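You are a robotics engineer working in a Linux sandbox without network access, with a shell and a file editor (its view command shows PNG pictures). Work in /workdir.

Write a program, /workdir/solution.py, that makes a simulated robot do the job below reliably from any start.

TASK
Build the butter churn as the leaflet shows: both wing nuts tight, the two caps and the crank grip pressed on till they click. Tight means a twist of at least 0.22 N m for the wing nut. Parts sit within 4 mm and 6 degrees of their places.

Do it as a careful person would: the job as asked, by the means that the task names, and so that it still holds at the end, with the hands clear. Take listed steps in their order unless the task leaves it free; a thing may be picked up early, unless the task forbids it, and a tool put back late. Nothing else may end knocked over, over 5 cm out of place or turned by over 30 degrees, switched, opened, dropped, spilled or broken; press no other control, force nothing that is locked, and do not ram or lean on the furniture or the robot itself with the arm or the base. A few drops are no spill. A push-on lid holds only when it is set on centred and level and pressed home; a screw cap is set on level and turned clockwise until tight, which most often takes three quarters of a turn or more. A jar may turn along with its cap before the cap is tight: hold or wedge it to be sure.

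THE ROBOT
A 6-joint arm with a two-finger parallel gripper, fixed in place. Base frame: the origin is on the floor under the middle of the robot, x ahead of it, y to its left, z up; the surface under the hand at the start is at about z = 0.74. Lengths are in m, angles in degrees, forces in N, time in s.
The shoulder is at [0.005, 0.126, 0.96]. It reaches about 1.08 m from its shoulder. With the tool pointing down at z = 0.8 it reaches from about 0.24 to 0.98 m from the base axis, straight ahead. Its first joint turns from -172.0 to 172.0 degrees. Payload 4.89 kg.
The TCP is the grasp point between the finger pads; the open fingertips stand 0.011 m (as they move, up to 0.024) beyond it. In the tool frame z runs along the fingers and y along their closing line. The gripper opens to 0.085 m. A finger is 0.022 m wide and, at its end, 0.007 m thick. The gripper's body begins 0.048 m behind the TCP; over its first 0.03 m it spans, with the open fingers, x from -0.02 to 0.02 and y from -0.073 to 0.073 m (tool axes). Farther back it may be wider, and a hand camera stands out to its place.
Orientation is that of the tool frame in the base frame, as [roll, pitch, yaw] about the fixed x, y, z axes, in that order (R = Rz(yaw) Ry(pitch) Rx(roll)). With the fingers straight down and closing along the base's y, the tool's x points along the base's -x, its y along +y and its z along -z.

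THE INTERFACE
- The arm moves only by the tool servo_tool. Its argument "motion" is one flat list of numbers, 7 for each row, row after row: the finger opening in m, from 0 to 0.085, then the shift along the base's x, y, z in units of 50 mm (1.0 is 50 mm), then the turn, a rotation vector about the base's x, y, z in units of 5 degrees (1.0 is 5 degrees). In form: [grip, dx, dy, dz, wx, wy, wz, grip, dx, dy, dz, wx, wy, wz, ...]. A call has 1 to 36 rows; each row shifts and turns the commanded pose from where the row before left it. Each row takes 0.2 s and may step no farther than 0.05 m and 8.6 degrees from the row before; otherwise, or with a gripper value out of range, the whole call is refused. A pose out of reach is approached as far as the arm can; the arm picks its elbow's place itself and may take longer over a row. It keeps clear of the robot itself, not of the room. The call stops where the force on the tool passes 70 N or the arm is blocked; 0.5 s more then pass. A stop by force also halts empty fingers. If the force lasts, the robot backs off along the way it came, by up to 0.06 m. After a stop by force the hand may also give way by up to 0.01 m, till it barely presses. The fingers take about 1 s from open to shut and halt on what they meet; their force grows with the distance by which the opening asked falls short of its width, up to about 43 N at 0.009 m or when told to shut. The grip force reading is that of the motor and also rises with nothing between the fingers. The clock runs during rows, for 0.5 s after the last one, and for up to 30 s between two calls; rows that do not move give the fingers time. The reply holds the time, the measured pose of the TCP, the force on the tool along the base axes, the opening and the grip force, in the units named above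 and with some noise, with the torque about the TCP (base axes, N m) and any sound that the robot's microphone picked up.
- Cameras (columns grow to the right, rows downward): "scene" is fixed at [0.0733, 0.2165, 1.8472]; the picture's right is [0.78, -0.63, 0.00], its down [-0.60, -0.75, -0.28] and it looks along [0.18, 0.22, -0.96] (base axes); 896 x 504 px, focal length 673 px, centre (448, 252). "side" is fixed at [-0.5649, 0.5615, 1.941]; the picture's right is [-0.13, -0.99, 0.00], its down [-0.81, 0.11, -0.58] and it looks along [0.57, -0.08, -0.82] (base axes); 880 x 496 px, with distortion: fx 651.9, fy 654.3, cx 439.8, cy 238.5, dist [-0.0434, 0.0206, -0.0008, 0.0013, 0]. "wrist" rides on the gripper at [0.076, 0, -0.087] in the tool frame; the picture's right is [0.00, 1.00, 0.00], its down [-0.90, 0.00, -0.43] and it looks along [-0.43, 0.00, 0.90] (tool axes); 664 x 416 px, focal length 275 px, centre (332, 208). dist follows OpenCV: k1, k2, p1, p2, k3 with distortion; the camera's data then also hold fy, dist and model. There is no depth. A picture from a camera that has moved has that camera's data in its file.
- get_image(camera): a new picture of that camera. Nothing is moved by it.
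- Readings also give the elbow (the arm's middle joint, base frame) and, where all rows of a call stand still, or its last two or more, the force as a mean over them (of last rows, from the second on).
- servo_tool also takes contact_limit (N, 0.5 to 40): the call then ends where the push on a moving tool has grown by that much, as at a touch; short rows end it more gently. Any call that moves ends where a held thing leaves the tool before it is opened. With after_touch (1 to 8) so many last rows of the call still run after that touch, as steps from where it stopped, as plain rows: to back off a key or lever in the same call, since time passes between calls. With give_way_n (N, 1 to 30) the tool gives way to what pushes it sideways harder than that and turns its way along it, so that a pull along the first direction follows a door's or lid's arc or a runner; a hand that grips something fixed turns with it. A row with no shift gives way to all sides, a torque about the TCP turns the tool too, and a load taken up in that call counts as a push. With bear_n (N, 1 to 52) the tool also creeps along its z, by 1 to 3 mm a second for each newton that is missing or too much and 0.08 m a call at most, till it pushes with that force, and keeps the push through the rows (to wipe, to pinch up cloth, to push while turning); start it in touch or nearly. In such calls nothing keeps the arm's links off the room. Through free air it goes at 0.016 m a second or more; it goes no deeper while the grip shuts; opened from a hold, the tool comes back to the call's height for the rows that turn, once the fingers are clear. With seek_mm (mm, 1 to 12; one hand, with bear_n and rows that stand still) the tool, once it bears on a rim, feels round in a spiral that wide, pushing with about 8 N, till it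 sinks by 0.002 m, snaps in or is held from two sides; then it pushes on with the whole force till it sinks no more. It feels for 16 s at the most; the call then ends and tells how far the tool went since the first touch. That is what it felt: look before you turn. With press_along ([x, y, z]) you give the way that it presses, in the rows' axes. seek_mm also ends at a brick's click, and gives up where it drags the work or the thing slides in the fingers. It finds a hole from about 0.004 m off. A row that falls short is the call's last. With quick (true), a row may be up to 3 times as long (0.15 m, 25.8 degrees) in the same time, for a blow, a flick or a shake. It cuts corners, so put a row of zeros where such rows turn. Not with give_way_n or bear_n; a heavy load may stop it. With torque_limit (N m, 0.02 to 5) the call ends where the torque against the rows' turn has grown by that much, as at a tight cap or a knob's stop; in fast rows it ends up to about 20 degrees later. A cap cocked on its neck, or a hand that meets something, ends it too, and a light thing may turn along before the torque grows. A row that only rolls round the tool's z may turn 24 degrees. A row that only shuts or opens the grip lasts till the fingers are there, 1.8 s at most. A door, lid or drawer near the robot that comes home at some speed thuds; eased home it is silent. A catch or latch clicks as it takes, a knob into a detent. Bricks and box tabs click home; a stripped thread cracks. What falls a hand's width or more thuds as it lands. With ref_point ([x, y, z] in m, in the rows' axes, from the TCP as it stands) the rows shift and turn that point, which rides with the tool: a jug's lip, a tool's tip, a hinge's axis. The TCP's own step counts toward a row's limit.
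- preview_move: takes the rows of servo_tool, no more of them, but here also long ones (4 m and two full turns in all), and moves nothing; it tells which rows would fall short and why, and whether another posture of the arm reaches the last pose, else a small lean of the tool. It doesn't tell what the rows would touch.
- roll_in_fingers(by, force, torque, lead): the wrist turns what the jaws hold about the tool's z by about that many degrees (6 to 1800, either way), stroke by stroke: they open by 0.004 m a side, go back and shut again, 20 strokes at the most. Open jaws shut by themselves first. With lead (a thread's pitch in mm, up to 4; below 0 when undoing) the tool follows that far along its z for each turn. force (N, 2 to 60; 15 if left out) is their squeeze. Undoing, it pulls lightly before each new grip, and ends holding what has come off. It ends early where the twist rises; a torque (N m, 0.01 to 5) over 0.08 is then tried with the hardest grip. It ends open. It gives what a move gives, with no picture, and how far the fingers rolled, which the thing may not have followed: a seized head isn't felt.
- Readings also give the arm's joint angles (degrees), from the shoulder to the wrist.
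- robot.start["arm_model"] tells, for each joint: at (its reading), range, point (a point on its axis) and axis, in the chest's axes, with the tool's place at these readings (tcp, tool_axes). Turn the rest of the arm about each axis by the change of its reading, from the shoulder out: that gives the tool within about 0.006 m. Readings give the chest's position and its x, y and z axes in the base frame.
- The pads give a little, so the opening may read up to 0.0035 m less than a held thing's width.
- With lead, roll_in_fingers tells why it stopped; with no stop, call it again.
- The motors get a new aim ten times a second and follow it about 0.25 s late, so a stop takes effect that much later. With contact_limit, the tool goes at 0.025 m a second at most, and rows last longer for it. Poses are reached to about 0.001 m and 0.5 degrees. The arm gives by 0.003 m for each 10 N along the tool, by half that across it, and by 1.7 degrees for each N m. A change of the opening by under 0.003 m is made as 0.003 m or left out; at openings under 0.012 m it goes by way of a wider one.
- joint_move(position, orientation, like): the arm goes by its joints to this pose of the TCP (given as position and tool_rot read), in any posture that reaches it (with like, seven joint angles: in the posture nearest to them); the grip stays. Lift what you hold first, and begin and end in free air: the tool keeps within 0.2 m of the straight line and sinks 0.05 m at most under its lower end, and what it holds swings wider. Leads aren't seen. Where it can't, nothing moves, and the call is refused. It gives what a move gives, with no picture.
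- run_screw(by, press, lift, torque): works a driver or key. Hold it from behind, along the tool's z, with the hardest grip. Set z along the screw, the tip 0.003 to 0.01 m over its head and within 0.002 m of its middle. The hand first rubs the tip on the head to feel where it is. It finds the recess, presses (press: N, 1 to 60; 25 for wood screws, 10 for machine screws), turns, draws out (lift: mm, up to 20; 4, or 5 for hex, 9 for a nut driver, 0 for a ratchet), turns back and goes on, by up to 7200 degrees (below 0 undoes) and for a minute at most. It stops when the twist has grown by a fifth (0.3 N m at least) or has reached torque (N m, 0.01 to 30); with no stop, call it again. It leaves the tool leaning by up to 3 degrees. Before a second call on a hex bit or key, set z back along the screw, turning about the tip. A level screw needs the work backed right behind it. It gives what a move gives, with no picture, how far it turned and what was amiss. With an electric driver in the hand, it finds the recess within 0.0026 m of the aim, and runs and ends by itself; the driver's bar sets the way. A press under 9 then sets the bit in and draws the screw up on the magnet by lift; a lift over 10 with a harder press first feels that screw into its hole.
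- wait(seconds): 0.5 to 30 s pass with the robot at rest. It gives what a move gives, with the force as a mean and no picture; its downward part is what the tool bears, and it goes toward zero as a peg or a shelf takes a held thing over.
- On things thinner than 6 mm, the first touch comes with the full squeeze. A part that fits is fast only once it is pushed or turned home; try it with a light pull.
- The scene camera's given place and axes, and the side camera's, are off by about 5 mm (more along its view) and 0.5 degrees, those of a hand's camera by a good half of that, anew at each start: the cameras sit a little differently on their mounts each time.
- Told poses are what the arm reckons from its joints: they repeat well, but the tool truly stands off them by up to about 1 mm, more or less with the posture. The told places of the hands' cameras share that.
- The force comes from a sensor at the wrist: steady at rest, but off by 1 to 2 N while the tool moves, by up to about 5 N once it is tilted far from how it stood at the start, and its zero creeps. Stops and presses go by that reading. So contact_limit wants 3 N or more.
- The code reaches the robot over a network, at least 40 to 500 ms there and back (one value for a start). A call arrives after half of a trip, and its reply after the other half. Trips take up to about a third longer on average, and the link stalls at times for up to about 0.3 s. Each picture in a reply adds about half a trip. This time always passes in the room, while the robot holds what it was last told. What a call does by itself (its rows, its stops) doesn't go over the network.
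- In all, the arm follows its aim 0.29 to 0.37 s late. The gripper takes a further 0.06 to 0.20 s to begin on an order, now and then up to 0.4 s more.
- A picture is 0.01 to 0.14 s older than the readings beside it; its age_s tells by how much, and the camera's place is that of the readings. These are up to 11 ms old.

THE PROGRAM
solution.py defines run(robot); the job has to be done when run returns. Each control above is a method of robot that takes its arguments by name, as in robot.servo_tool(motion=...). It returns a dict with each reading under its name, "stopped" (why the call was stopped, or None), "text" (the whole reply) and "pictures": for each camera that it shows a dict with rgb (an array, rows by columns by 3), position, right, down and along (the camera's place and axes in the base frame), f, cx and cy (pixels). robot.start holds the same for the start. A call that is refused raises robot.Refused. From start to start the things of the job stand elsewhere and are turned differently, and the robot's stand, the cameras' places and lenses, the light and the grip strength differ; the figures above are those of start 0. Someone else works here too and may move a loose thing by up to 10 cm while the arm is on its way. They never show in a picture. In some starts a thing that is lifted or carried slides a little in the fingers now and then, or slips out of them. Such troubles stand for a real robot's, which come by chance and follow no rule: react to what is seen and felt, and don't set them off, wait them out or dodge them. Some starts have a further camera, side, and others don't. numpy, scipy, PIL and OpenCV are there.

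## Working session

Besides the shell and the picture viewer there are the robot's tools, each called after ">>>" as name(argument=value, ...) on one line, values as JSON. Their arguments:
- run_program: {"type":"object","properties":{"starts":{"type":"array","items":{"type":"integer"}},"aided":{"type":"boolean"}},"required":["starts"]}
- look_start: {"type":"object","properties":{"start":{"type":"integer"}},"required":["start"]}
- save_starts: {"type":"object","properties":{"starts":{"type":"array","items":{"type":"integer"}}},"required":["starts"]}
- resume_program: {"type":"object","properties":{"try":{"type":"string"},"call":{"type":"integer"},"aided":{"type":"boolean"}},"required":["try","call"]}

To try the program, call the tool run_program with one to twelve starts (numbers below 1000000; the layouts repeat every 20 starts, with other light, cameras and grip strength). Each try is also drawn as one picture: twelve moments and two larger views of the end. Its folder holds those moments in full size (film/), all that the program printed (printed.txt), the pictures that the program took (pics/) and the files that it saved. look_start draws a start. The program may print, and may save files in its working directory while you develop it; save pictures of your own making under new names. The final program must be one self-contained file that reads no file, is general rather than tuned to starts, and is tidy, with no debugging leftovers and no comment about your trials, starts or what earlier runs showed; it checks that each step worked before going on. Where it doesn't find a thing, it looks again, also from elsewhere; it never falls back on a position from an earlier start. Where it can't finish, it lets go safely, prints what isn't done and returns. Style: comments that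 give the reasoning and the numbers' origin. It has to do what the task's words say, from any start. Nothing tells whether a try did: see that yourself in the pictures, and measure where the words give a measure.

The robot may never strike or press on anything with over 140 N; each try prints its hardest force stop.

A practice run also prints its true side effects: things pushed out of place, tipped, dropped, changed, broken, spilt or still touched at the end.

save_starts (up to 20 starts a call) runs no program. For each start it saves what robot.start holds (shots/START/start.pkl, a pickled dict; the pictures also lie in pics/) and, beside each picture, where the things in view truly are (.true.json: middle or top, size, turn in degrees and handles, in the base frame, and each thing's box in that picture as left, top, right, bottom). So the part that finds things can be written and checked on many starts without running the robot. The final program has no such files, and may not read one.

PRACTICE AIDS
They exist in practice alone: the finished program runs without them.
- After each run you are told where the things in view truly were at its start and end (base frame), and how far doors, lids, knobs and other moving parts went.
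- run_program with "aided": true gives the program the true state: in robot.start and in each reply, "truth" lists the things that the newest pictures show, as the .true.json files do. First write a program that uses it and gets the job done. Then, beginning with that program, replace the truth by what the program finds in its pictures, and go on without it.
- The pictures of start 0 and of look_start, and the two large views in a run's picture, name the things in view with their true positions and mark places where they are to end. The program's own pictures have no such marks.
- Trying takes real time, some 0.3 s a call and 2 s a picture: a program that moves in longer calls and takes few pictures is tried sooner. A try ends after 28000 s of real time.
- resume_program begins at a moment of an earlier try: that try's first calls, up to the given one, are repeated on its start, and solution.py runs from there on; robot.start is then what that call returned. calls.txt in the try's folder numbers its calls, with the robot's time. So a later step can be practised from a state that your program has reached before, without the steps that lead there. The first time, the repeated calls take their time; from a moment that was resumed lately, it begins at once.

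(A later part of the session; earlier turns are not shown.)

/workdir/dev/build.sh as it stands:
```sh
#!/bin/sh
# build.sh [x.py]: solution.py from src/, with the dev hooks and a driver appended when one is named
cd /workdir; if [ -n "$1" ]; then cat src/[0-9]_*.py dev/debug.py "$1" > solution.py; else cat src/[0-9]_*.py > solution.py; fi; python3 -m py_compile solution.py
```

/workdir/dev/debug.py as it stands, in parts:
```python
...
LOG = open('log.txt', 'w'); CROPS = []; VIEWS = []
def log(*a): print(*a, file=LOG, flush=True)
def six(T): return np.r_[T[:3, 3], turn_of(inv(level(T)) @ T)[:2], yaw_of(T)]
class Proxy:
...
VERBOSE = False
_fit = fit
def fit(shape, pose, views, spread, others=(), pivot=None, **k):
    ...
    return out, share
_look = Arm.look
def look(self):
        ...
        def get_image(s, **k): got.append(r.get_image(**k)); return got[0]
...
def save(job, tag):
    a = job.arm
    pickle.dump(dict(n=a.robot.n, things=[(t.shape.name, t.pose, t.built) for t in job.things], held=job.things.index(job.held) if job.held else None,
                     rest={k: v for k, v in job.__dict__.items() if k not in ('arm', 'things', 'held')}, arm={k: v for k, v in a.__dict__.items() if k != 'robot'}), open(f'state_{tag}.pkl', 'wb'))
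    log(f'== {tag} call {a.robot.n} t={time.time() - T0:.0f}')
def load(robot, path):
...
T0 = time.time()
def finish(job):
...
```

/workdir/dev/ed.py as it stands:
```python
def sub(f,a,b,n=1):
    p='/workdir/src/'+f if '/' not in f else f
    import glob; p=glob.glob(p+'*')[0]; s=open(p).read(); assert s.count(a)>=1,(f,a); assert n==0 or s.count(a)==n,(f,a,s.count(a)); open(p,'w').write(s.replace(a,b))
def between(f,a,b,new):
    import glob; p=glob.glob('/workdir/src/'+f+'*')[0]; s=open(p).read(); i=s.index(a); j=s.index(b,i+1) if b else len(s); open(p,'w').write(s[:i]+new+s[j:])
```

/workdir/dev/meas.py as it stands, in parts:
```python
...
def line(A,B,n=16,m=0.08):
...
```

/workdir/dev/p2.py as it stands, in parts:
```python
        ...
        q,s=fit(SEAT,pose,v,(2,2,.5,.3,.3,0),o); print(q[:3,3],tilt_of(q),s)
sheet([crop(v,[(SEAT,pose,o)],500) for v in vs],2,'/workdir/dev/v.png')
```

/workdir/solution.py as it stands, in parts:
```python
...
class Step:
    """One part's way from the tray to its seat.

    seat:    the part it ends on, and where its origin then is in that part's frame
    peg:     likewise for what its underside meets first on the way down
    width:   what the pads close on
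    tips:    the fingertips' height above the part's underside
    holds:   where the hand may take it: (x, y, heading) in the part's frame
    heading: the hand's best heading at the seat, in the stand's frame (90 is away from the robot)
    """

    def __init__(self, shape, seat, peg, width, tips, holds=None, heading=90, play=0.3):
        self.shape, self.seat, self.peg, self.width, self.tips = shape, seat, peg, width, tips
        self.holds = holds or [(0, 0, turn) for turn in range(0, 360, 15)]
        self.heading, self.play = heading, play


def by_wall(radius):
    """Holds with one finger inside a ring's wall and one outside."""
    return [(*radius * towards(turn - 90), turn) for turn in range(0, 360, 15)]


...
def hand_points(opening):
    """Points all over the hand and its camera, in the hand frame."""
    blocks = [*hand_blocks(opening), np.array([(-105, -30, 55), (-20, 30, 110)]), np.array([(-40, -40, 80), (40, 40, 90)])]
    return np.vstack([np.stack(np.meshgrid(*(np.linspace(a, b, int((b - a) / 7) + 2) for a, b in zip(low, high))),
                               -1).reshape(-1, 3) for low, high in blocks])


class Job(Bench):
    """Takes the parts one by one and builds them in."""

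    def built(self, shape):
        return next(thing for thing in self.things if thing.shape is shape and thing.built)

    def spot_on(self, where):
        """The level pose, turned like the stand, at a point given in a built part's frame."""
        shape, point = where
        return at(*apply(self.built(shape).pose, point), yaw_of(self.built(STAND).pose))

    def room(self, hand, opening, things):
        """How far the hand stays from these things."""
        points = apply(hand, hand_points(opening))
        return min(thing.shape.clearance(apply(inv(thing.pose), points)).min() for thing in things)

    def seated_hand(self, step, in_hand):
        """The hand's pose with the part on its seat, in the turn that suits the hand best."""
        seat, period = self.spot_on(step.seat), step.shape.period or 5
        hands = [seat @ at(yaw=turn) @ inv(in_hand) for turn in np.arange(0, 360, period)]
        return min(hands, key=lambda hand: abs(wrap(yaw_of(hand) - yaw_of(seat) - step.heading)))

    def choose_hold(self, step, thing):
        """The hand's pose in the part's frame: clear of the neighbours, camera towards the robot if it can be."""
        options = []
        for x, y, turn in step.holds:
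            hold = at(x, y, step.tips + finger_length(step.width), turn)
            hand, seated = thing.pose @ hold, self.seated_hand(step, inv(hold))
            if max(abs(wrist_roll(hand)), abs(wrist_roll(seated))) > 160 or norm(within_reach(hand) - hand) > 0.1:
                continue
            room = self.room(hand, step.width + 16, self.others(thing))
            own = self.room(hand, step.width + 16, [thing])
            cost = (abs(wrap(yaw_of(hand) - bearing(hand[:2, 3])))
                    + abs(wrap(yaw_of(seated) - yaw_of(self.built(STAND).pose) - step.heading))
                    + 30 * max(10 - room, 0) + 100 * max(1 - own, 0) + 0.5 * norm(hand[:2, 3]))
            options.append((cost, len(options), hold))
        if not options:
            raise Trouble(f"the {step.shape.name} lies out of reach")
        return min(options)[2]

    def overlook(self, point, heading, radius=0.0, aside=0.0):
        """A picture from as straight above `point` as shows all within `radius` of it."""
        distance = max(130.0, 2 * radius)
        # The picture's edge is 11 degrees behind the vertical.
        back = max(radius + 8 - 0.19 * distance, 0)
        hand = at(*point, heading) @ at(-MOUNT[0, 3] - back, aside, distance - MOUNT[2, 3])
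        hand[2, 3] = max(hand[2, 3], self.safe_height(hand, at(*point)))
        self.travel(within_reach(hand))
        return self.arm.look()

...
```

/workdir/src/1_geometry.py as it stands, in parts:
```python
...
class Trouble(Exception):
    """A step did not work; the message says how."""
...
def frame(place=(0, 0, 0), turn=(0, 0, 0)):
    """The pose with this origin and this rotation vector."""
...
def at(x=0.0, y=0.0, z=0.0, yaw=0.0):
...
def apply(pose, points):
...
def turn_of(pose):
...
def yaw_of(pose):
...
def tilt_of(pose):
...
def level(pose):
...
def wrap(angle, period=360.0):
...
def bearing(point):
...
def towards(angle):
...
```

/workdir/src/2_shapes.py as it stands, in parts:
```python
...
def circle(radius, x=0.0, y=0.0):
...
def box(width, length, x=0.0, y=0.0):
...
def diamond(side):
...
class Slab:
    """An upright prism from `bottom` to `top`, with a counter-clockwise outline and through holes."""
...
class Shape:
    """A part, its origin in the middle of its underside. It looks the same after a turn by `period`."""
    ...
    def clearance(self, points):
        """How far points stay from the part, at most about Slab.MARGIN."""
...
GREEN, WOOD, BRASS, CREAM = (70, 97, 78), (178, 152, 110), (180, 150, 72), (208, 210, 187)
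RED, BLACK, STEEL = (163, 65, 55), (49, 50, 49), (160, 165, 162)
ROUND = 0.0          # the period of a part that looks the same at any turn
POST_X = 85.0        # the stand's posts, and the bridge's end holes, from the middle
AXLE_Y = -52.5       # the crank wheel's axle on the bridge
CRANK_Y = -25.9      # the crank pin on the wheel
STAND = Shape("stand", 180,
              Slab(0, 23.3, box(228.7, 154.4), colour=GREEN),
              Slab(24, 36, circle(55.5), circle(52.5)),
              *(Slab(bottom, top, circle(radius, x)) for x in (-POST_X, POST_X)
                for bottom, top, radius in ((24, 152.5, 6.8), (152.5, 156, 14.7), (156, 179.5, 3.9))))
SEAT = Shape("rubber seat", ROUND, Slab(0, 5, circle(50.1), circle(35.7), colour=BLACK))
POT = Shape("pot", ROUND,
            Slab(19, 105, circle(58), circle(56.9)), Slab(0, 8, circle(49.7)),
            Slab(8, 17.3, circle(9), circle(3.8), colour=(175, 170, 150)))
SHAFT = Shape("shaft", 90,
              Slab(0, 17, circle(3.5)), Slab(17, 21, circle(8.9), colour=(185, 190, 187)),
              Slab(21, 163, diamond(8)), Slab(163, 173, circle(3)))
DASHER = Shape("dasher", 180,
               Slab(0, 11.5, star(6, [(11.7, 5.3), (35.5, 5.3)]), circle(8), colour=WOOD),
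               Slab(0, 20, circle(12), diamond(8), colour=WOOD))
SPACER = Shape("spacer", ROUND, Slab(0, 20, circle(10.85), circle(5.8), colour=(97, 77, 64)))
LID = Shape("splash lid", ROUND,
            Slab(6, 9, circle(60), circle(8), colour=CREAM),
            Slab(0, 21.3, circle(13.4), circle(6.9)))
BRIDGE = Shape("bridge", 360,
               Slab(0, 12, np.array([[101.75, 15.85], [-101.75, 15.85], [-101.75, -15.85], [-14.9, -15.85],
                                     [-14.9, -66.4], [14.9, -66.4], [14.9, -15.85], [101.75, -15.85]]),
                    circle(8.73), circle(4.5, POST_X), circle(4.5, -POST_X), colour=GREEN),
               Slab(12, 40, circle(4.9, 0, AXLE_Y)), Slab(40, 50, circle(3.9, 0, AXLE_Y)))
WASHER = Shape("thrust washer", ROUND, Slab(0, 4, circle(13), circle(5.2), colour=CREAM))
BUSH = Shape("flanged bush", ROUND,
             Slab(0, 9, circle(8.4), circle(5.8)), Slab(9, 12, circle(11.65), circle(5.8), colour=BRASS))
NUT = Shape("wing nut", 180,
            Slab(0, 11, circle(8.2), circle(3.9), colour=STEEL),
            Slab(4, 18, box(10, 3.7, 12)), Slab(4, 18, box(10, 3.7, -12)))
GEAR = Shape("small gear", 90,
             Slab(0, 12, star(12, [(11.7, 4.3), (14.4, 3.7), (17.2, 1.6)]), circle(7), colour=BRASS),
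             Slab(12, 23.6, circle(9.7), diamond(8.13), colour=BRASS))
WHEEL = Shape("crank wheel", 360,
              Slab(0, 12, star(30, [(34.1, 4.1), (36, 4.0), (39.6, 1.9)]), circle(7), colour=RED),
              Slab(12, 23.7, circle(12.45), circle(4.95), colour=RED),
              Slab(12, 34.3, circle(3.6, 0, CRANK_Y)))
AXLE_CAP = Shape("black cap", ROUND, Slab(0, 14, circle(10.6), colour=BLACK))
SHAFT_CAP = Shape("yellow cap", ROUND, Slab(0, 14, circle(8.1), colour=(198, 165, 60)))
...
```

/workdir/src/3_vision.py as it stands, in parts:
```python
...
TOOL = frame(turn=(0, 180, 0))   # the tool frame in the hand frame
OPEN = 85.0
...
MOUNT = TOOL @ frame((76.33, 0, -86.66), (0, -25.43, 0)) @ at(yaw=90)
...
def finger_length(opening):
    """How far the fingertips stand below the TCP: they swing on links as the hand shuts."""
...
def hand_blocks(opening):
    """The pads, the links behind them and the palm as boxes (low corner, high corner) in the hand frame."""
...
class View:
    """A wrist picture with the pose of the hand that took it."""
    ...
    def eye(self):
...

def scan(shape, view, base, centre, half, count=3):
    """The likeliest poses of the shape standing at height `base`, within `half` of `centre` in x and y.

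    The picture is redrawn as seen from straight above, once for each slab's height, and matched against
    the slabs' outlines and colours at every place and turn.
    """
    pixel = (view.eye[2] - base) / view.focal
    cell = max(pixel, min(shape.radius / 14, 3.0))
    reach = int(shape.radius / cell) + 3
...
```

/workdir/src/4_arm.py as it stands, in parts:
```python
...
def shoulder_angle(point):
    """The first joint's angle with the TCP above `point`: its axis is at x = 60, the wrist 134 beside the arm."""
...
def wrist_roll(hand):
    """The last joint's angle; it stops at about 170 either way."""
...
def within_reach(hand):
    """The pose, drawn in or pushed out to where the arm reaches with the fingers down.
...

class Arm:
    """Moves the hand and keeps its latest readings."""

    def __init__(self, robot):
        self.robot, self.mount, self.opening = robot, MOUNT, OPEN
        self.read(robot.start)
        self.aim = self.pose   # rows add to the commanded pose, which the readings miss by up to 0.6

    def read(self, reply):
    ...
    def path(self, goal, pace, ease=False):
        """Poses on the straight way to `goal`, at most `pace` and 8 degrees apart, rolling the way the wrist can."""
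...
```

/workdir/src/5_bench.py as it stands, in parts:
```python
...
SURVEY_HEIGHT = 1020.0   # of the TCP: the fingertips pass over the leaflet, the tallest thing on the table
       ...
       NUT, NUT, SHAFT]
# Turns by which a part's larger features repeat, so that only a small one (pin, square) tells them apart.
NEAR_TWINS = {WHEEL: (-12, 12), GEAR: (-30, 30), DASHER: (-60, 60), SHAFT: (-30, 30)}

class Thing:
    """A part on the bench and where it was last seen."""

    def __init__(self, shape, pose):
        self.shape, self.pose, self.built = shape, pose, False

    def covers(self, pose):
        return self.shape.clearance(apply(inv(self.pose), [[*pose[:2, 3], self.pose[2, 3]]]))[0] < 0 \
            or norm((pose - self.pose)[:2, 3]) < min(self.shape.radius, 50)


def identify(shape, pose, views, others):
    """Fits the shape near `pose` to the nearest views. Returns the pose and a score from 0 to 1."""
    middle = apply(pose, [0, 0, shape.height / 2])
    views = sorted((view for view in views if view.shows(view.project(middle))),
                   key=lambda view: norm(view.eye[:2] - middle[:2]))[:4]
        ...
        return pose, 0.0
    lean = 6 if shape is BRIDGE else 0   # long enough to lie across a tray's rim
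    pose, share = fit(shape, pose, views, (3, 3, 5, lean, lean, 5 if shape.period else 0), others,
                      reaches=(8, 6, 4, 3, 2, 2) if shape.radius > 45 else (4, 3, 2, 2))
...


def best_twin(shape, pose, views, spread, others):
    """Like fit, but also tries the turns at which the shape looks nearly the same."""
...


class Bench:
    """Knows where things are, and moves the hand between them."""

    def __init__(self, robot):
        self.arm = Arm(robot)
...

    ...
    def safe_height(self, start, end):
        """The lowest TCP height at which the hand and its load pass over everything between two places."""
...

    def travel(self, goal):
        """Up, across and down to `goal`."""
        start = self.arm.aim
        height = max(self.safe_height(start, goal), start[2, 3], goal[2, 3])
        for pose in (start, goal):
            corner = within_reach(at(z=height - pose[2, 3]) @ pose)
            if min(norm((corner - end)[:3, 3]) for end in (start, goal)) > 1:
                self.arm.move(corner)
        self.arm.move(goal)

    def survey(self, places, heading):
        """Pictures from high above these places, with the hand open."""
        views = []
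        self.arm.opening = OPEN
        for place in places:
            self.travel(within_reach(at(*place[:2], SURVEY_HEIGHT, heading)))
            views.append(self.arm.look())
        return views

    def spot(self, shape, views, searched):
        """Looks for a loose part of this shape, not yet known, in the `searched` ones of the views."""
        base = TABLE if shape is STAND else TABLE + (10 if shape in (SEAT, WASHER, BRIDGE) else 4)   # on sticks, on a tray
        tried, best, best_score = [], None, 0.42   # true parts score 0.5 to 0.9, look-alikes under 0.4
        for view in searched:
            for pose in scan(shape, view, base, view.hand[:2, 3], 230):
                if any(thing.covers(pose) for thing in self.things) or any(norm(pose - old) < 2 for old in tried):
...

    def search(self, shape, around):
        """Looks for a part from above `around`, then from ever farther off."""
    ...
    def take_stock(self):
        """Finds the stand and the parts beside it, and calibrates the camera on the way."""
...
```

```bash
cd /workdir; python3 - <<'E'
import sys; sys.path.insert(0,'dev')
from ed import *
between('2_shapes','SHAFT = Shape','DASHER = Shape','''SHAFT = Shape("shaft", 90,
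              Slab(0, 18, circle(3.5)), Slab(18, 21.2, circle(8.55), colour=(185, 190, 187)),
              Slab(21.2, 164, diamond(8)), Slab(164, 170.7, circle(3.9)), Slab(170.7, 173, circle(2.3)))
''')
between('2_shapes','BUSH = Shape','NUT = Shape','''BUSH = Shape("flanged bush", ROUND,
             Slab(0, 8, circle(7.9), circle(5.9)), Slab(8, 12, circle(11.65), circle(5.9), colour=BRASS))
''')
sub('2_shapes',"Slab(4, 18, box(10, 3.7, 12)), Slab(4, 18, box(10, 3.7, -12)))","Slab(4, 17.6, box(9, 3.6, 11.8)), Slab(4, 17.6, box(9, 3.6, -11.8)))")
between('2_shapes','AXLE_CAP = Shape',None,'''AXLE_CAP = Shape("black cap", ROUND, Slab(0, 12.7, circle(10.8), colour=BLACK), Slab(12.7, 15, circle(8.9), colour=BLACK))
SHAFT_CAP = Shape("yellow cap", ROUND, Slab(0, 12.7, circle(8.45), colour=YELLOW), Slab(12.7, 15, circle(6.5), colour=YELLOW))
GRIP = Shape("crank grip", ROUND, Slab(0, 40, circle(9.3), colour=BROWN), Slab(40, 42.3, circle(7.4), colour=BROWN))

''')
sub('2_shapes',"RED, BLACK, STEEL = (163, 65, 55), (49, 50, 49), (160, 165, 162)","RED, BLACK, STEEL, YELLOW, BROWN = (163, 65, 55), (49, 50, 49), (160, 165, 162), (198, 165, 60), (104, 73, 53)")

between('4_arm','class Arm:',None,'''def path(start, goal, pace, ease=False):
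    """Poses on the straight way to `goal`, at most `pace` and 8 degrees apart, rolling the way the wrist can."""
    swing = (shoulder_angle(goal[:3, 3]) - shoulder_angle(start[:3, 3])) - (wrist_roll(goal) - wrist_roll(start))
    leans = [turn_of(inv(level(pose)) @ pose) for pose in (start, goal)]
    count = max(norm((goal - start)[:3, 3]) / pace, (abs(swing) + norm(leans[1] - leans[0])) / 8)
    shares = np.linspace(0, 1, int(count * (1.6 if ease else 1)) + 2)[1:]
    if ease:
        shares = (1 - np.cos(np.pi * shares)) / 2
    return [at(*(start + share * (goal - start))[:3, 3], yaw_of(start) + share * swing)
            @ frame(turn=leans[0] + share * (leans[1] - leans[0])) for share in shares]


class Arm:
    """Moves the hand and keeps its latest readings."""

    def __init__(self, robot):
        self.robot, self.mount, self.opening = robot, MOUNT, OPEN
        self.clicks = 0   # push fits heard to snap on, less those heard to pop off
        self.read(robot.start)
        self.aim = self.pose   # rows add to the commanded pose, which the readings miss by up to 0.6

    def read(self, reply):
        tool = frame(1000 * np.array(reply["position"]))
        tool[:3, :3] = Rotation.from_euler("xyz", reply["tool_rot"], degrees=True).as_matrix()
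        self.pose = tool @ inv(TOOL)
        self.width = 1000 * reply["gripper_width"]
        self.force, self.torque = np.array(reply["ft_force"]), np.array(reply["ft_torque"])
        self.stopped, self.text = reply["stopped"], reply["text"]
        heard = " ".join(line for line in self.text.splitlines() if line.startswith("heard"))
        self.clicks += heard.count("snap") - heard.count("pop")

    def run(self, poses, **limits):
        """Sends one row for each pose. Returns whether the robot cut the call short."""
        for first in range(0, len(poses), 36):
            rows, aims = [], [self.aim]
            for pose in poses[first:first + 36]:
                # The robot rounds a row to 0.1; rounding here keeps the sum of the rows known.
                shift, turn = (pose - aims[-1])[:3, 3].round(1), turn_of(pose @ inv(aims[-1])).round(1)
                rows += [self.opening / 1000, *shift / 50, *turn / 5]
                aims.append(frame(aims[-1][:3, 3] + shift, turn) @ at(*-aims[-1][:3, 3]) @ aims[-1])
            try:
                self.read(self.robot.servo_tool(motion=[float(value) for value in rows], **limits))
            except self.robot.Refused as refusal:
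                raise Trouble(f"the robot refused a move ({refusal})") from refusal
            self.aim = self.pose if self.stopped or "bear_n" in limits else aims[-1]
            if self.stopped:
                if "on the row's line" in self.text:   # after a touch, the command keeps its sideways miss
                    nearest = min(aims, key=lambda aim: norm((aim - self.pose)[:3, 3]))
                    self.aim = at(z=(self.pose - nearest)[2, 3]) @ nearest
                return True
        return False

    def move(self, *goals, pace=45):
        """Goes through free air by way of `goals`, and rests at the last so that the readings are steady."""
        for _ in range(2):   # a second time if the reckoned aim proves wrong, as it may after a push
            poses = [self.aim]
            for goal in goals:
                poses += path(poses[-1], goal, pace, ease=True) + [goal]
            if self.run([within_reach(pose) for pose in poses[1:] + [goal]]):
                raise Trouble(f"a move was cut short ({self.stopped})")
            miss = norm((self.pose - goal)[:3, 3])
            if miss < 2:
                return
            self.aim, goals = self.pose, [goal]
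        if miss > 4:
            raise Trouble("the arm fell short of its aim")

    def feel(self, goal, limit):
        """Goes towards `goal` until the push has grown by `limit`. Returns how far short of it the hand stopped.

        A fingertip that meets something rigid strikes with about 4 N for each mm a second. So the hand
        goes at 15 mm a second, and at 6 over the last 4 mm, where it expects to touch.
        """
        way = (goal - self.aim)[:3, 3]
        near = at(*-way * min(4 / (norm(way) + 1e-9), 1)) @ goal
        self.run(path(self.aim, near, 3) + path(near, goal, 1.2), contact_limit=limit)
        return (self.pose - goal)[2, 3]

    def lift(self, height, pace=45):
        self.move(within_reach(at(z=height) @ self.aim), pace=pace)

    def roll(self, goal, pace, sink=0.0, **limits):
        """Rolls about the vertical until the last joint is at `goal`; a rising angle is clockwise from above."""
        turn = wrist_roll(self.aim) - goal
        # The first row stands still, and so lasts until the fingers are at their opening.
        shares = np.linspace(0, 1, int(abs(turn) / pace) + 2)
        return self.run([self.aim @ at(z=-sink * share, yaw=turn * share) for share in shares], **limits)

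    def set_opening(self, opening):
        self.opening = float(np.clip(opening, 0, OPEN))
        self.run([self.aim] * 3)

    def settle(self, goal, point, tolerance):
        """Brings `point` (hand frame) to within `tolerance` of where `goal` has it, in x and y.

        The arm ends each move up to 0.6 off its aim and ignores smaller corrections, but the readings
        show the miss, and it differs with each approach. So the hand steps aside and comes back.
        """
        self.move(goal)
        for turn in range(0, 12 * 137, 137):
            if norm((apply(self.pose, point) - apply(goal, point))[:2]) < tolerance * (1 + turn / 1500):
                break
            # A miss that keeps its direction is an error in the reckoned aim; a quarter of each is put down to that.
            self.aim = at(*(self.pose - self.aim)[:3, 3] / 4) @ self.aim
            self.run([at(*3 * towards(turn), 1) @ goal, goal, goal, goal])

    def look(self):
        picture = self.robot.get_image(camera="wrist")["pictures"]["wrist"]
        hand = self.pose.copy()
        # The picture's axes tell the hand's turn more finely than the readings' tenths of a degree.
        axes = np.transpose([picture["right"], picture["down"], picture["along"]])
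        hand[:3, :3] = Rotation.from_matrix(axes @ MOUNT[:3, :3].T).as_matrix()
        return View(picture, hand, self.mount, self.width)

''')

between('5_bench','# Turns by which','class Thing','''# Turns by which a part's teeth or blades repeat, so that only its pin or its square hole tells them apart.
PITCH = {WHEEL: 12, GEAR: 30, DASHER: 60}


''')
between('5_bench','def best_twin','class Bench','''def best_fit(shape, starts, views, spread, others=(), **options):
    """Like fit, from several starting poses and turns. The first start wins unless another is clearly better."""
    spread = np.array(spread) * [1, 1, 1, 1, 1, shape.period != ROUND]

    def best(poses):
        fits = [fit(shape, pose, views, spread, others, **options) for pose in poses]
        return max(fits, key=lambda result: result[1] + 0.02 * (result is fits[0]))

    # A fit finds its way from a third of a tooth off, and from about 8 degrees for a blade or wing.
    third = min(PITCH.get(shape, 45), 45) / 3
    turns = (0, -third, third) if 0 < shape.period and shape.radius < 45 else (0,)
    pose, share = best([start @ at(yaw=turn) for start in starts for turn in turns])
    if shape in PITCH:
        pose, share = best([pose @ at(yaw=wrap(turn, shape.period)) for turn in range(0, shape.period, PITCH[shape])])
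    return pose, share


''')
between('5_bench','    def travel','    def spot','''    def travel(self, goal):
        """Up, across and down to `goal`."""
        start = self.arm.aim
        height = max(self.safe_height(start, goal), start[2, 3], goal[2, 3])
        corners = [within_reach(at(z=height - pose[2, 3]) @ pose) for pose in (start, goal) if pose[2, 3] < height - 1]
        self.arm.move(*corners, goal)

    def rise(self):
        """Straight up until the hand and its load are above all that stands there."""
        self.arm.lift(max(self.safe_height(self.arm.aim, self.arm.aim) - self.arm.aim[2, 3], 0), pace=20)

    def survey(self, places, heading):
        """Pictures from high above these places."""
        views = []
        if not self.held:
            self.arm.opening = OPEN
        for place in places:
            self.travel(within_reach(at(*place[:2], SURVEY_HEIGHT, heading)))
            views.append(self.arm.look())
        return views

''')
sub('5_bench',"scan(shape, view, base, view.hand[:2, 3], 230)","scan(shape, view, base, view.hand[:2, 3], 230, count=4)")
sub('5_bench',"    pose, share = fit(shape, pose, views, (3, 3, 5, lean,","    rise = 0 if shape is SHAFT else 5    # its upright edges tell nothing of its height\n    pose, share = fit(shape, pose, views, (3, 3, rise, lean,")
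sub('3_vision',"centre, half, count=3)","centre, half, count)")
E
cat > src/6_job.py <<'E'
# --------------------------------------------------------------------------------------------- job

def at_headings(headings):
    return [(0, 0, heading) for heading in headings]


def by_wall(radius):
    """Holds with one finger inside a ring's wall and one outside."""
    return [(*radius * towards(heading - 90), heading) for heading in range(0, 360, 15)]


ANY_WAY = at_headings(range(0, 360, 15))
ON_FLATS = at_headings(np.arange(22.5, 360, 45))   # hubs feel eight-sided, and turn if taken off their flats


class Step:
    """One part's way from the tray to its seat.

    seat:    the part it ends on, and where its origin then is in that part's frame
    peg:     likewise for what its underside meets first on the way down
    width:   what the pads close on
    tips:    the fingertips' height above the part's underside
    holds:   where the hand may take it: (x, y, heading) in the part's frame
    heading: the hand's best heading at the seat, in the stand's frame (90 is away from the robot)
    play:    how well it has to be lined up with its peg
    rest:    how far above its seat it stops until it is pressed or screwed home
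    """

    def __init__(self, shape, seat, peg, width, tips, holds=ANY_WAY, heading=90, play=0.35, rest=0.0):
        self.shape, self.seat, self.peg, self.width, self.tips = shape, seat, peg, width, tips
        self.holds, self.heading, self.play, self.rest = holds, heading, play, rest


SHAFT_TIP = (SHAFT, (0, 0, 173))
AXLE_TIP = (BRIDGE, (0, AXLE_Y, 50))
RING_TOP = (STAND, (0, 0, 36))
# The leaflet's order. Heading 35 takes the fingers past the posts; 160 leaves the wrist room to turn a nut.
STEPS = [
    Step(SEAT, (STAND, (0, 0, 24)), RING_TOP, 15, 1.5, by_wall(42.9), heading=35, play=0.8),
    Step(POT, (STAND, (0, 0, 29)), RING_TOP, 4, 75, by_wall(56.5), heading=35, play=0.6),
    Step(SHAFT, (POT, (0, 0, 3.5)), (POT, (0, 0, 17.3)), 8, 128, at_headings((45, 135, 225, 315)), heading=45),
    Step(DASHER, (SHAFT, (0, 0, 22)), SHAFT_TIP, 23, 13, ON_FLATS),
    Step(SPACER, (SHAFT, (0, 0, 42)), SHAFT_TIP, 22, 10),
    Step(DASHER, (SHAFT, (0, 0, 62)), SHAFT_TIP, 23, 13, ON_FLATS),
    Step(LID, (POT, (0, 0, 99)), SHAFT_TIP, 28.5, 12),
    Step(BRIDGE, (STAND, (0, 0, 156)), (STAND, (0, 0, 206)), 32, 2,   # the shaft is the first it meets
         [(x, 0, heading) for x in (-30, 30) for heading in (0, 180)]),
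    Step(WASHER, (BRIDGE, (0, AXLE_Y, 12)), AXLE_TIP, 26, 0.8),
    Step(BUSH, (BRIDGE, (0, 0, 4)), SHAFT_TIP, 23, 7.5, rest=7),
    *(Step(NUT, (STAND, (x, 0, 168)), (STAND, (x, 0, 179.5)), 17, 3, at_headings((-22.5, 157.5)), heading=160, rest=7.2)
      for x in (POST_X, -POST_X)),
    Step(GEAR, (BRIDGE, (0, 0, 16)), SHAFT_TIP, 19, 13.5, ON_FLATS),
    Step(WHEEL, (BRIDGE, (0, AXLE_Y, 16)), AXLE_TIP, 26, 13.5, ON_FLATS),
    Step(AXLE_CAP, (BRIDGE, (0, AXLE_Y, 40)), AXLE_TIP, 22, 3, rest=0.8),
    Step(SHAFT_CAP, (SHAFT, (0, 0, 163.5)), SHAFT_TIP, 17, 3, rest=0.8),
    Step(GRIP, (WHEEL, (0, CRANK_Y, 12)), (WHEEL, (0, CRANK_Y, 34.3)), 19, 17, rest=0.8),
]
CLICKING = (AXLE_CAP, SHAFT_CAP, GRIP)
TIGHT = 0.36       # N m: the 0.22 asked for, with room for the thread's own drag (0.03) and the sensor's noise
SEEN = 0.35        # share of a part's edges; it gets 0.45 to 0.9 where it is, and under 0.3 where it isn't


def hand_points(opening):
    """Points all over the hand and its camera, in the hand frame."""
    blocks = [*hand_blocks(opening), np.array([(-105, -30, 55), (-20, 30, 110)]), np.array([(-40, -40, 80), (40, 40, 90)])]
    return np.vstack([np.stack(np.meshgrid(*(np.linspace(a, b, int((b - a) / 7) + 2) for a, b in zip(low, high))),
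                               -1).reshape(-1, 3) for low, high in blocks])


class Job(Bench):
    """Takes the parts one by one and builds them in."""

    # ---- where things belong

    def built(self, shape):
        return next(thing for thing in self.things if thing.shape is shape and thing.built)

    def spot_on(self, where):
        """The level pose, turned like the stand, at a point given in a built part's frame."""
        shape, point = where
        return at(*apply(self.built(shape).pose, point), yaw_of(self.built(STAND).pose))

    def seat(self, step):
        """The part's pose on its seat. The wheel is turned so that a gap meets the gear's tooth."""
        seat = self.spot_on(step.seat)
        if step.shape is WHEEL:
            off = wrap(yaw_of(self.built(GEAR).pose) - yaw_of(seat), PITCH[GEAR])
            return seat @ at(yaw=-off * PITCH[WHEEL] / PITCH[GEAR])
        return seat

    def seated_hand(self, step, in_hand):
        """The hand's pose with the part on its seat, in the turn that suits the hand best."""
        seat = self.seat(step)
        period = 5 if step.shape is NUT else step.shape.period or 5
        hands = [seat @ at(yaw=turn) @ inv(in_hand) for turn in np.arange(0, 360, period)]
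        return min(hands, key=lambda hand: abs(wrap(yaw_of(hand) - yaw_of(seat) - step.heading)))

    # ---- looking

    def overlook(self, point, heading, radius=0.0, aside=0.0):
        """A picture from as straight above `point` as shows all within `radius` of it."""
        distance = max(130.0, 2 * radius)
        # The picture's edge is 11 degrees behind the vertical.
        back = max(radius + 8 - 0.19 * distance, 0)
        hand = at(*point, heading) @ at(-MOUNT[0, 3] - back, aside, distance - MOUNT[2, 3])
        hand[2, 3] = max(hand[2, 3], self.safe_height(hand, at(*point)))
        self.travel(within_reach(hand))
        return self.arm.look()

    def measure(self, thing, views, spread, starts=(), **options):
        """Fits a thing anew, and keeps the result if the views do show it. Returns whether they do."""
        pose, share = best_fit(thing.shape, [thing.pose, *starts], views, spread, self.others(thing), **options)
        if share > SEEN:
            thing.pose = pose
        return share > SEEN

    def holding(self, step):
        return self.held is not None and abs(self.arm.width - step.width) < 3.5

    def check_hold(self, step, view):
        """Measures the part in the fingers. Returns how far it has slid since it was last measured."""
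        if not self.holding(step):
            raise Trouble("it is not in the fingers")
        shape, pads = step.shape, view.hand @ at(z=-18)
        # The pads fix its place across the closing line; along them it can slide and swing.
        pose, share = best_fit(shape, [view.hand @ self.in_hand], [view], (0.5, 0.3, 0.5, 0.7, 0.7, 2), pivot=pads)
        slid = [pads @ frame((x, 0, z), (0, swing, 0)) @ at(z=18) @ self.in_hand
                for x, z, swing in ((0, 0, 0), (0, -4, 0), (0, -9, 0), (3, -2, 0), (-3, -2, 0), (0, 0, 8), (0, 0, -8))]
        other, other_share = best_fit(shape, slid, [view], (2, 0.3, 2, 1, 4, 3), pivot=pads, reaches=(8, 5, 3, 2, 2))
        if other_share > share + 0.08:
            pose, share = other, other_share
        if share < SEEN:
            return 0.0
        before, self.in_hand = self.in_hand, inv(view.hand) @ pose
        return norm((self.in_hand - before)[:3, 3])

    def find_stand_again(self):
        """Looks for the stand from above; what is built on it has gone with it."""
        stand, things = self.built(STAND), self.things
        self.things = [thing for thing in things if not thing.built]
        try:
            found = self.search(STAND, stand.pose[:3, 3])[0].pose
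        finally:
            self.things = things
        turn = wrap(yaw_of(found) - yaw_of(stand.pose), STAND.period)
        shift = at(*found[:2, 3], stand.pose[2, 3], yaw_of(stand.pose) + turn) @ inv(stand.pose)
        for thing in things:
            if thing.built:
                thing.pose = shift @ thing.pose

    # ---- picking up

    def room(self, hand, opening, things):
        """How far the hand stays from these things."""
        points = apply(hand, hand_points(opening))
        return min(thing.shape.clearance(apply(inv(thing.pose), points)).min() for thing in things)

    def choose_hold(self, step, thing):
        """The hand's pose in the part's frame: clear of the neighbours, camera towards the robot if it can be."""
        options = []
        for x, y, turn in step.holds:
            hold = at(x, y, step.tips + finger_length(step.width), turn)
            hand, seated = thing.pose @ hold, self.seated_hand(step, inv(hold))
            if max(abs(wrist_roll(hand)), abs(wrist_roll(seated))) > 160 or norm(within_reach(hand) - hand) > 0.1:
                continue
            room = self.room(hand, step.width + 16, self.others(thing))
            own = self.room(hand, step.width + 16, [thing])
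            tried = sum(abs(wrap(yaw_of(hand) - heading, 180)) < 30 for heading in self.blocked_headings)
            # In degrees of heading: a mm too close to a neighbour weighs 30, a mm of reach 0.5.
            cost = (abs(wrap(yaw_of(hand) - bearing(hand[:2, 3])))
                    + abs(wrap(yaw_of(seated) - yaw_of(self.built(STAND).pose) - step.heading))
                    + 30 * max(10 - room, 0) + 100 * max(1 - own, 0) + 0.5 * norm(hand[:2, 3]) + 200 * tried)
            options.append((cost, len(options), hold))
        if not options:
            raise Trouble("it lies out of reach")
        return min(options)[2]

    def find(self, step):
        """The next loose part for this step, and a picture from just above it."""
        shape, around = step.shape, self.built(STAND).pose[:3, 3]
        thing = next((thing for thing in self.things if thing.shape is shape and not thing.built), None)
        for _ in range(3):
            thing = thing or self.search(shape, around)[0]
            heading = yaw_of(thing.pose @ self.choose_hold(step, thing))
            view = self.overlook(apply(thing.pose, [0, 0, shape.height]), heading, shape.radius)
            nudged = scan(shape, view, thing.pose[2, 3], thing.pose[:2, 3], 15, count=1)
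            lean = 0.5 * (shape is BRIDGE)
            if self.measure(thing, [view], (2, 2, 0.3, lean, lean, 3), nudged):
                return thing, view
            print(f"The {shape.name} is no longer where it was.")
            self.things.remove(thing)
            thing, around = None, thing.pose[:3, 3]
        raise Trouble("it can't be made out from close by")

    def pick(self, step):
        arm, shape = self.arm, step.shape
        thing, top_view = self.find(step)
        hold = self.choose_hold(step, thing)
        above = at(z=shape.height - step.tips + 6)
        arm.opening = step.width + 16
        self.travel(thing.pose @ above @ hold)
        view = arm.look()
        # The new picture has to show it on its own, for it may have been moved since the first.
        lean = 2 * (shape is BRIDGE)
        spread = (2, 2, 2 * (shape is not SHAFT), lean, lean, 3 * (shape.period != ROUND))
        if fit(shape, thing.pose, [view], spread, self.others(thing))[1] < SEEN - 0.05:
            raise Trouble("it has moved")
        thing.pose, _ = fit(shape, thing.pose, [top_view, view], spread, self.others(thing), reaches=(4, 3, 2, 2))
        arm.settle(thing.pose @ above @ hold, (0, 0, -20), 0.6)
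        if arm.feel(thing.pose @ hold, 6) > 2:
            self.blocked_headings.append(yaw_of(arm.pose))
            raise Trouble("the fingers met something on their way down")
        arm.set_opening(step.width - 10)   # 9 short of its width gives the full squeeze
        self.held, self.in_hand, self.taken_from = thing, inv(arm.pose) @ thing.pose, thing.pose
        self.in_hand[1, 3] = inv(hold)[1, 3]   # the pads have centred it
        if not self.holding(step):
            raise Trouble("the fingers have missed it")
        arm.lift(25, pace=10)
        self.check_hold(step, arm.look())

    # ---- building in

    def hover(self, step):
        """The hand's pose with the part 7 above its peg, and its square hole turned like the shaft."""
        peg = self.spot_on(step.peg)
        off = wrap(yaw_of(self.built(SHAFT).pose) - yaw_of(peg), 90) if step.shape in (DASHER, GEAR) else 0
        return peg @ at(z=7, yaw=off) @ inv(self.spot_on(step.seat)) @ self.seated_hand(step, self.in_hand)

    def line_up(self, step):
        arm, host = self.arm, self.built(step.peg[0])
        # The shaft stands loose in its socket: its foot stays, but it leans and turns.
        spread = np.array((0.2, 0.2, 0, 1.5, 1.5, 3) if host.shape is SHAFT else (1, 1, 0.2, 0, 0, 0.3 + (host.shape is WHEEL)))
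        for attempt in range(2):
            heading = yaw_of(self.seated_hand(step, self.in_hand))
            # The bridge would hide the stand from straight above.
            view = self.overlook(self.spot_on(step.peg)[:3, 3], heading, aside=45 * (step.shape is BRIDGE))
            self.check_hold(step, view)
            if self.measure(host, [view], spread) or attempt:
                break
            self.find_stand_again()
        for _ in range(3):
            self.travel(self.hover(step))
            view = arm.look()
            if self.check_hold(step, view) < 1.5:
                break
        # Part and peg in one picture: what is wrong with the camera is now wrong with both alike.
        host.pose, _ = fit(host.shape, host.pose, [view], spread / 4, self.others(host), reaches=(3, 2, 2))
        arm.settle(self.hover(step), self.in_hand[:3, 3], step.play)

    def lower(self, step):
        """Feels the part down onto its seat, or as far as the hand can follow it."""
        arm = self.arm
        goal = at(z=step.rest) @ self.seated_hand(step, self.in_hand)
        if step.peg is SHAFT_TIP:   # the shaft's tip must stay 4 below the palm; the part slides down the rest
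            goal[2, 3] = max(goal[2, 3], self.spot_on(SHAFT_TIP)[2, 3] - 44)
        if step.shape is SEAT:      # the outer finger can't follow into the stand's ring
            goal[2, 3] = self.spot_on(RING_TOP)[2, 3] + finger_length(step.width) + 0.7
        if step.rest:               # it has to be felt to touch, so that it stands firmly
            goal[2, 3] -= 1.5
        # Straight down for the first 20 of the peg; only then over to the seat's own place and turn.
        entry = at(z=max((goal - arm.aim)[2, 3], -27)) @ arm.aim
        for target in [entry, goal] if entry[2, 3] > goal[2, 3] + 6 else [at(z=(goal - entry)[2, 3]) @ entry]:
            for sway in (1.0, 2.0, None):
                if arm.feel(target, 5) < (3.5 if step.rest else 2):
                    break
                if sway is None or not self.holding(step):
                    raise Trouble("it won't go onto its seat")
                self.coax(step, sway)

    def coax(self, step, sway):
        """Bears on a part that has caught with about 5 N (1.7 deep), and circles and twists it by `sway`."""
        middle = at(*apply(self.arm.aim, self.in_hand[:3, 3]))
        twist = 3.5 * sway * (step.shape in PITCH)
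        ways = [at(*sway * towards(angle), -1.7, twist * np.sin(np.radians(2 * angle))) for angle in range(0, 360, 30)]
        self.arm.run([middle @ way @ inv(middle) @ self.arm.aim for way in ways + [at(z=-1.7)] * 2])

    def screw_on(self, step):
        """Starts the nut on its thread (1.25 a turn), then spins it down and tightens it.

        A firm grip would drag the stand about by the arm's small errors. So, once the nut has taken,
        the fingers stand 2 a side clear of its hub and drive the wings like a fork.
        """
        arm, seat = self.arm, self.seat(step)
        arm.aim = at(*(arm.aim - level(arm.aim))[:3, 3]) @ arm.aim
        arm.run([at(z=-1) @ arm.aim] * 2)
        start = wrist_roll(arm.aim)
        arm.roll(110, 10, sink=(110 - start) / 360 * 1.25, torque_limit=TIGHT)
        arm.set_opening(46)   # clear of the wings
        nut = self.let_go(step, 46)
        fork = at(*apply(arm.aim, self.in_hand[:3, 3])[:2], seat[2, 3] + 2.5 + finger_length(21), yaw_of(arm.aim))
        arm.move(fork)
        turned = 110 - start
        for _ in range(24):
            if wrist_roll(arm.aim) > 50:
                arm.opening = 46
                arm.roll(wrist_roll(arm.aim) - 190, 21)   # half a turn, and 10 degrees so as not to shut on the wings
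                turned -= 10
            arm.opening, start = 21, wrist_roll(arm.aim)
            # It seats after about 2100 degrees; the twist then grows by 0.014 N m a degree.
            arm.roll(110, 21 if turned < 1500 else 10, torque_limit=0.15)
            turned += wrist_roll(arm.aim) - start
            if "torque grew" in arm.text and self.tighten():
                break
        else:
            arm.set_opening(46)
            raise Trouble("it doesn't get tight")
        nut.pose = at(*seat[:3, 3], yaw_of(arm.pose) + 35)   # the wings trail the fork by that
        arm.set_opening(46)
        return nut

    def tighten(self):
        """Turns on in steps of 4 degrees. Returns whether the twist, read at rest, got to TIGHT."""
        while wrist_roll(self.arm.aim) < 155:
            self.arm.run([self.arm.aim @ at(yaw=-4)] * 3)
            if self.arm.torque[2] > TIGHT:
                return True
        return False

    def let_go(self, step, opening):
        """Opens the hand; the part now counts as built in."""
        thing, seat = self.held, self.seat(step)
        thing.pose = at(*seat[:3, 3], yaw_of(self.arm.pose @ self.in_hand))
        thing.built, self.held = True, None
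        self.arm.set_opening(opening)
        return thing

    def press_home(self, step, clicks):
        """Presses on the part with the fingertips; in the grip it would slide at about 20 N.

        A cap or the grip is pressed no harder than it takes to bring the count of clicks to `clicks`.
        The bush, which is silent, gets the full push, with the fingers astride the shaft's flats.
        """
        arm, bush = self.arm, step.shape is BUSH
        arm.opening = 12.5 if bush else 2
        home = self.spot_on(step.seat) @ at(z=step.shape.height + finger_length(arm.opening), yaw=45 if bush else 90)
        arm.run([arm.aim])
        self.travel(at(z=step.rest + 6) @ home)
        arm.feel(at(z=step.rest - 1.5) @ home, 4)
        for force in (30, 50, 50) if bush else (10, 17, 24, 31, 38, 45, 52, 52):
            if arm.clicks >= clicks and not bush:
                break
            arm.run([arm.aim] * 5, bear_n=force)
        proud = (arm.pose - home)[2, 3]
        arm.run([arm.aim] * 4, bear_n=1)
        self.rise()
        return proud < 2 and (bush or arm.clicks >= clicks)

    def confirm(self, step, thing):
        """Whether two pictures show the part on its seat, within the 4 mm and 6 degrees allowed."""
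        views = [self.arm.look()]
        views.append(self.overlook(apply(thing.pose, [0, 0, step.shape.height]), yaw_of(self.arm.aim), step.shape.radius))
        seat = at(*self.seat(step)[:3, 3], yaw_of(thing.pose))
        spread, others = (1, 1, 0.5, 0.7, 0.7, 3), self.others(thing)
        pose, share = best_fit(step.shape, [seat], views, spread, others)
        proud = max(best_fit(step.shape, [at(z=height) @ seat], views, spread, others)[1] for height in (5, 10))
        if share < max(SEEN, proud - 0.05) or norm((pose - seat)[:3, 3]) > 3.5 or tilt_of(pose) > 5:
            return False
        thing.pose = at(*pose[:2, 3], seat[2, 3], yaw_of(pose))
        return True

    def attempt(self, step):
        if not self.held:
            self.pick(step)
        self.line_up(step)
        clicks = self.arm.clicks + 1
        self.lower(step)
        thing = self.screw_on(step) if step.shape is NUT else self.let_go(step, step.width + 10)
        self.rise()
        if step.rest and step.shape is not NUT and not self.press_home(step, clicks):
            print(f"The {step.shape.name} was not felt to go home.")
        if not self.confirm(step, thing):
            print(f"The {step.shape.name} is not seen on its seat.")

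    def recover(self, step):
        """After a trouble: lets the hand go free, and forgets a hold that it no longer has."""
        arm = self.arm
        arm.run([arm.aim] * 2)
        if self.held and not self.holding(step):
            self.held.pose, self.held = self.taken_from, None
            arm.set_opening(step.width + 16)
        arm.aim = arm.pose
        self.rise()

    def carry_out(self, step):
        self.blocked_headings = []
        for attempts_left in range(4, -1, -1):
            try:
                return self.attempt(step)
            except Trouble as trouble:
                print(f"The {step.shape.name}: {trouble}.")
                self.recover(step)
                if not attempts_left:
                    raise

    def withdraw(self):
        """Puts back what the hand still holds, and takes the hand clear."""
        arm = self.arm
        if self.held:
            back = self.taken_from @ inv(self.in_hand)
            self.travel(at(z=25) @ back)
            arm.feel(back, 5)
            self.held.pose, self.held = self.taken_from, None
            arm.set_opening(arm.width + 12)
        arm.lift(max(SURVEY_HEIGHT - arm.aim[2, 3], 0))


def run(robot):
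    job, left = Job(robot), list(STEPS)
    try:
        job.take_stock()
        while left:
            job.carry_out(left[0])
            left.pop(0)
        print("The churn is built.")
    except Trouble as trouble:
        print(f"Given up: {trouble}. Not built in: {', '.join(step.shape.name for step in left)}.")
    try:
        job.withdraw()
    except Trouble as trouble:
        print(f"The hand could not be taken clear: {trouble}.")
E
python3 - <<'E'
import sys; sys.path.insert(0,'/workdir/dev')
from ed import *
sub('6_job',"        arm.aim = at(*(arm.aim - level(arm.aim))[:3, 3]) @ arm.aim\n","")
sub('6_job',"        arm.set_opening(46)   # clear of the wings\n        nut = self.let_go(step, 46)\n","        nut = self.let_go(step, 46)   # clear of the wings\n")
sub('4_arm',"self.aim @ at(z=-sink * share, yaw=turn * share) for share in shares]","axis @ at(z=-sink * share, yaw=turn * share) @ inv(axis) @ self.aim for share in shares]")
sub('4_arm',"        turn = wrist_roll(self.aim) - goal\n","        turn, axis = wrist_roll(self.aim) - goal, at(*self.aim[:3, 3])\n")
E
```

```text
(no output)
```

```bash
cd /workdir; python3 - <<'E'
import sys; sys.path.insert(0,'/workdir/dev')
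from ed import *
between('4_arm','    def roll','    def set_opening','''    def roll(self, goal, pace, about=(0, 0, 0), sink=0.0, **limits):
        """Rolls about the vertical through `about` (hand frame) until the last joint is at `goal`.

        A rising joint angle is clockwise from above. The first row stands still, and so lasts until
        the fingers are at their opening.
        """
        turn, axis = wrist_roll(self.aim) - goal, at(*apply(self.aim, about))
        return self.run([axis @ at(z=-sink * share, yaw=turn * share) @ inv(axis) @ self.aim
                         for share in np.linspace(0, 1, int(abs(turn) / pace) + 2)], **limits)

''')
sub('6_job',"arm.roll(110, 10, sink=(110 - start) / 360 * 1.25, torque_limit=TIGHT)","arm.roll(110, 8, self.in_hand[:3, 3], sink=(110 - start) / 360 * 1.25, torque_limit=TIGHT)")
sub('6_job',"    # ---- where things belong\n","""    def __init__(self, robot):
        super().__init__(robot)
        self.taken_from = None       # where the part in the fingers stood
        self.blocked_headings = []   # at which the fingers met something on their way to the present part

    # ---- where things belong
""")
s=open('dev/debug.py').read()
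i=s.index('_fit = fit'); j=s.index('_look = Arm.look')
s=s[:i]+'''def logged(inner):
    def f(shape, pose, views, spread, others=(), **k):
        out, share = inner(shape, pose, views, spread, others, **k)
        fr = sys._getframe(1); who = fr.f_code.co_name
        if who == '<genexpr>': who = 'proud'
        if who == 'measure': who = fr.f_back.f_code.co_name
        if who not in ('identify', 'best', '<listcomp>'):
            pose = pose[0] if isinstance(pose, list) else pose
            v = views[-1]; ref = inv(v.hand) if who == 'check_hold' else np.eye(4); d = six(ref @ out) - six(ref @ pose); d[5] = wrap(d[5])
            log(f'  {len(CROPS)} {who} {shape.name} v{[getattr(x, "n", -1) for x in views]} {share:.2f}', six(ref @ out), 'd', d)
            CROPS.append((v.n, shape.name, out, [(o.shape.name, o.pose.copy()) for o in others], share, pose))
        return out, share
    return f
fit = logged(fit); best_fit = logged(best_fit)
_feel = Arm.feel
def feel(self, goal, limit):
    short = _feel(self, goal, limit); log(f'   short {sys._getframe(1).f_code.co_name} {short:.1f}', (self.pose - goal)[:2, 3]); return short
Arm.feel = feel
_print = print
def print(*a, **k):
    if 'file' not in k: log('!!', *a)
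    _print(*a, **k)
'''+s[j:]
s=s.replace("def log(*a): print(*a, file=LOG, flush=True)","import builtins\ndef log(*a): builtins.print(*a, file=LOG, flush=True)").replace("_print = print\n","_print = builtins.print\n")
s=s.replace("log(f'== {tag} call {a.robot.n} t={time.time() - T0:.0f}')","log(f'== {tag} call {a.robot.n} real {time.time() - T0:.0f} sim', a.text.split('\\n')[0], 'clicks', a.clicks)")
s+='''
_carry = Job.carry_out
def carry(self, step):
    save(self, str(STEPS.index(step))); log('#####', step.shape.name); _carry(self, step)
Job.carry_out = carry
JOBS = []
_init = Job.__init__
def init(self, robot): _init(self, robot); JOBS.append(self)
Job.__init__ = init
_run = run
def guarded(f):
    try: f()
    except Exception: traceback.print_exc(file=LOG); builtins.print(traceback.format_exc()[-300:])
    save(JOBS[-1], 'end'); finish(JOBS[-1])
def run(robot): guarded(lambda: _run(Proxy(robot, 0)))
def resume(robot, folder, first, last=17):
    job = load(robot, f'/workdir/runs/{folder}/state_{first}.pkl')
    def f():
        for step in STEPS[first:last]: job.carry_out(step)
        job.withdraw()
    guarded(f)
'''
open('dev/debug.py','w').write(s)
E
: > dev/full.py
cat > dev/x.py <<'E'
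def run(robot):
    for t in robot.start['truth'] + robot.get_image(camera='scene')['truth']:
        if 'leaflet' in t['name'] or 'tray' in t['name'] or 'cap' in t['name'] or 'grip' in t['name']: builtins.print({k: v for k, v in t.items() if k != 'box'})
E
dev/build.sh dev/x.py
```

```text
(no output)
```

>>> resume_program(try="018_start0", call=411, aided=true)

```text
start 0: the program ran to its end; ended at 738 s after 1 calls; force stops 0; side effects: none; picture: runs/021_start0/film.png
truly, at the start (base frame, m): churn stand middle [0.273, 0.418, 0.83], turned -34.0 degrees; rubber seat middle [0.174, 0.703, 0.754], turned -31.0 degrees; churn pot middle [0.042, 0.778, 0.796], turned -31.0 degrees; square shaft middle [0.098, 0.51, 0.83], turned -31.0 degrees; wooden dasher middle [0.035, 0.56, 0.754], turned -31.0 degrees; wooden dasher middle [0.114, 0.613, 0.754], turned -31.0 degrees; wooden spacer middle [0.359, 0.209, 0.754], turned -43.0 degrees; splash lid middle [-0.044, 0.642, 0.754], turned -31.0 degrees; churn bridge middle [0.587, 0.285, 0.777], turned -43.0 degrees; flanged bush middle [0.403, 0.256, 0.75], turned -43.0 degrees; small gear middle [0.41, 0.161, 0.756], turned -43.0 degrees; thrust washer middle [0.454, 0.209, 0.754], turned -43.0 degrees; crank wheel middle [0.519, 0.08, 0.761], turned -43.0 degrees; wing nut middle [0.458, 0.308, 0.753], turned 27.0 degrees; wing nut middle [0.51, 0.273, 0.753], turned 27.0 degrees; shaft cap middle [0.506, 0.181, 0.751], turned -43.0 degrees
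truly, at the end (base frame, m): churn stand middle [0.273, 0.417, 0.83], turned -35.0 degrees; churn pot middle [0.273, 0.417, 0.821], turned -105.0 degrees; square shaft middle [0.273, 0.417, 0.859], turned -122.0 degrees; wooden dasher middle [0.273, 0.417, 0.845], turned -26.0 degrees; splash lid middle [0.274, 0.417, 0.878], turned -65.0 degrees; churn bridge middle [0.259, 0.396, 0.921], turned -35.0 degrees; flanged bush middle [0.274, 0.417, 0.906], turned -18.0 degrees; small gear middle [0.41, 0.161, 0.756], turned -43.0 degrees; thrust washer middle [0.243, 0.374, 0.91], turned -12.0 degrees; crank wheel middle [0.519, 0.08, 0.761], turned -43.0 degrees; wing nut middle [0.458, 0.308, 0.753], turned 27.0 degrees; wing nut middle [0.343, 0.369, 0.917], turned 117.0 degrees; shaft cap middle [0.506, 0.181, 0.751], turned -43.0 degrees; axle cap middle [0.579, 0.188, 0.751], turned -43.0 degrees; crank grip middle [0.621, 0.149, 0.765], turned -43.0 degrees; churn leaflet middle [0.506, 0.7, 0.873], turned -50.0 degrees
{'name': 'shaft cap', 'centre': [0.506, 0.181, 0.751], 'size': [0.018, 0.018, 0.015], 'yaw': -43.0, 'tilt': 0, 'foot_top_z': [0.744, 0.759]}
{'name': 'axle cap', 'centre': [0.579, 0.188, 0.751], 'size': [0.023, 0.023, 0.015], 'yaw': -43.0, 'tilt': 0, 'foot_top_z': [0.744, 0.759]}
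{'name': 'crank grip', 'centre': [0.621, 0.149, 0.765], 'size': [0.02, 0.02, 0.042], 'yaw': -43.0, 'tilt': 0, 'foot_top_z': [0.744, 0.786]}
{'name': 'churn leaflet', 'centre': [0.506, 0.7, 0.873], 'size': [0.42, 0.193, 0.265], 'yaw': -50.0, 'tilt': 0, 'foot_top_z': [0.74, 1.005]}
{'name': 'shaft cap', 'centre': [0.506, 0.181, 0.751], 'size': [0.018, 0.018, 0.015], 'yaw': -43.0, 'tilt': 0, 'foot_top_z': [0.744, 0.759]}
{'name': 'axle cap', 'centre': [0.579, 0.188, 0.751], 'size': [0.023, 0.023, 0.015], 'yaw': -43.0, 'tilt': 0, 'foot_top_z': [0.744, 0.759]}
{'name': 'crank grip', 'centre': [0.621, 0.149, 0.765], 'size': [0.02, 0.02, 0.042], 'yaw': -43.0, 'tilt': 0, 'foot_top_z': [0.744, 0.786]}
{'name': 'churn leaflet', 'centre': [0.506, 0.7, 0.873], 'size': [0.42, 0.193, 0.265], 'yaw': -50.0, 'tilt': 0, 'foot_top_z': [0.74, 1.005]}
```

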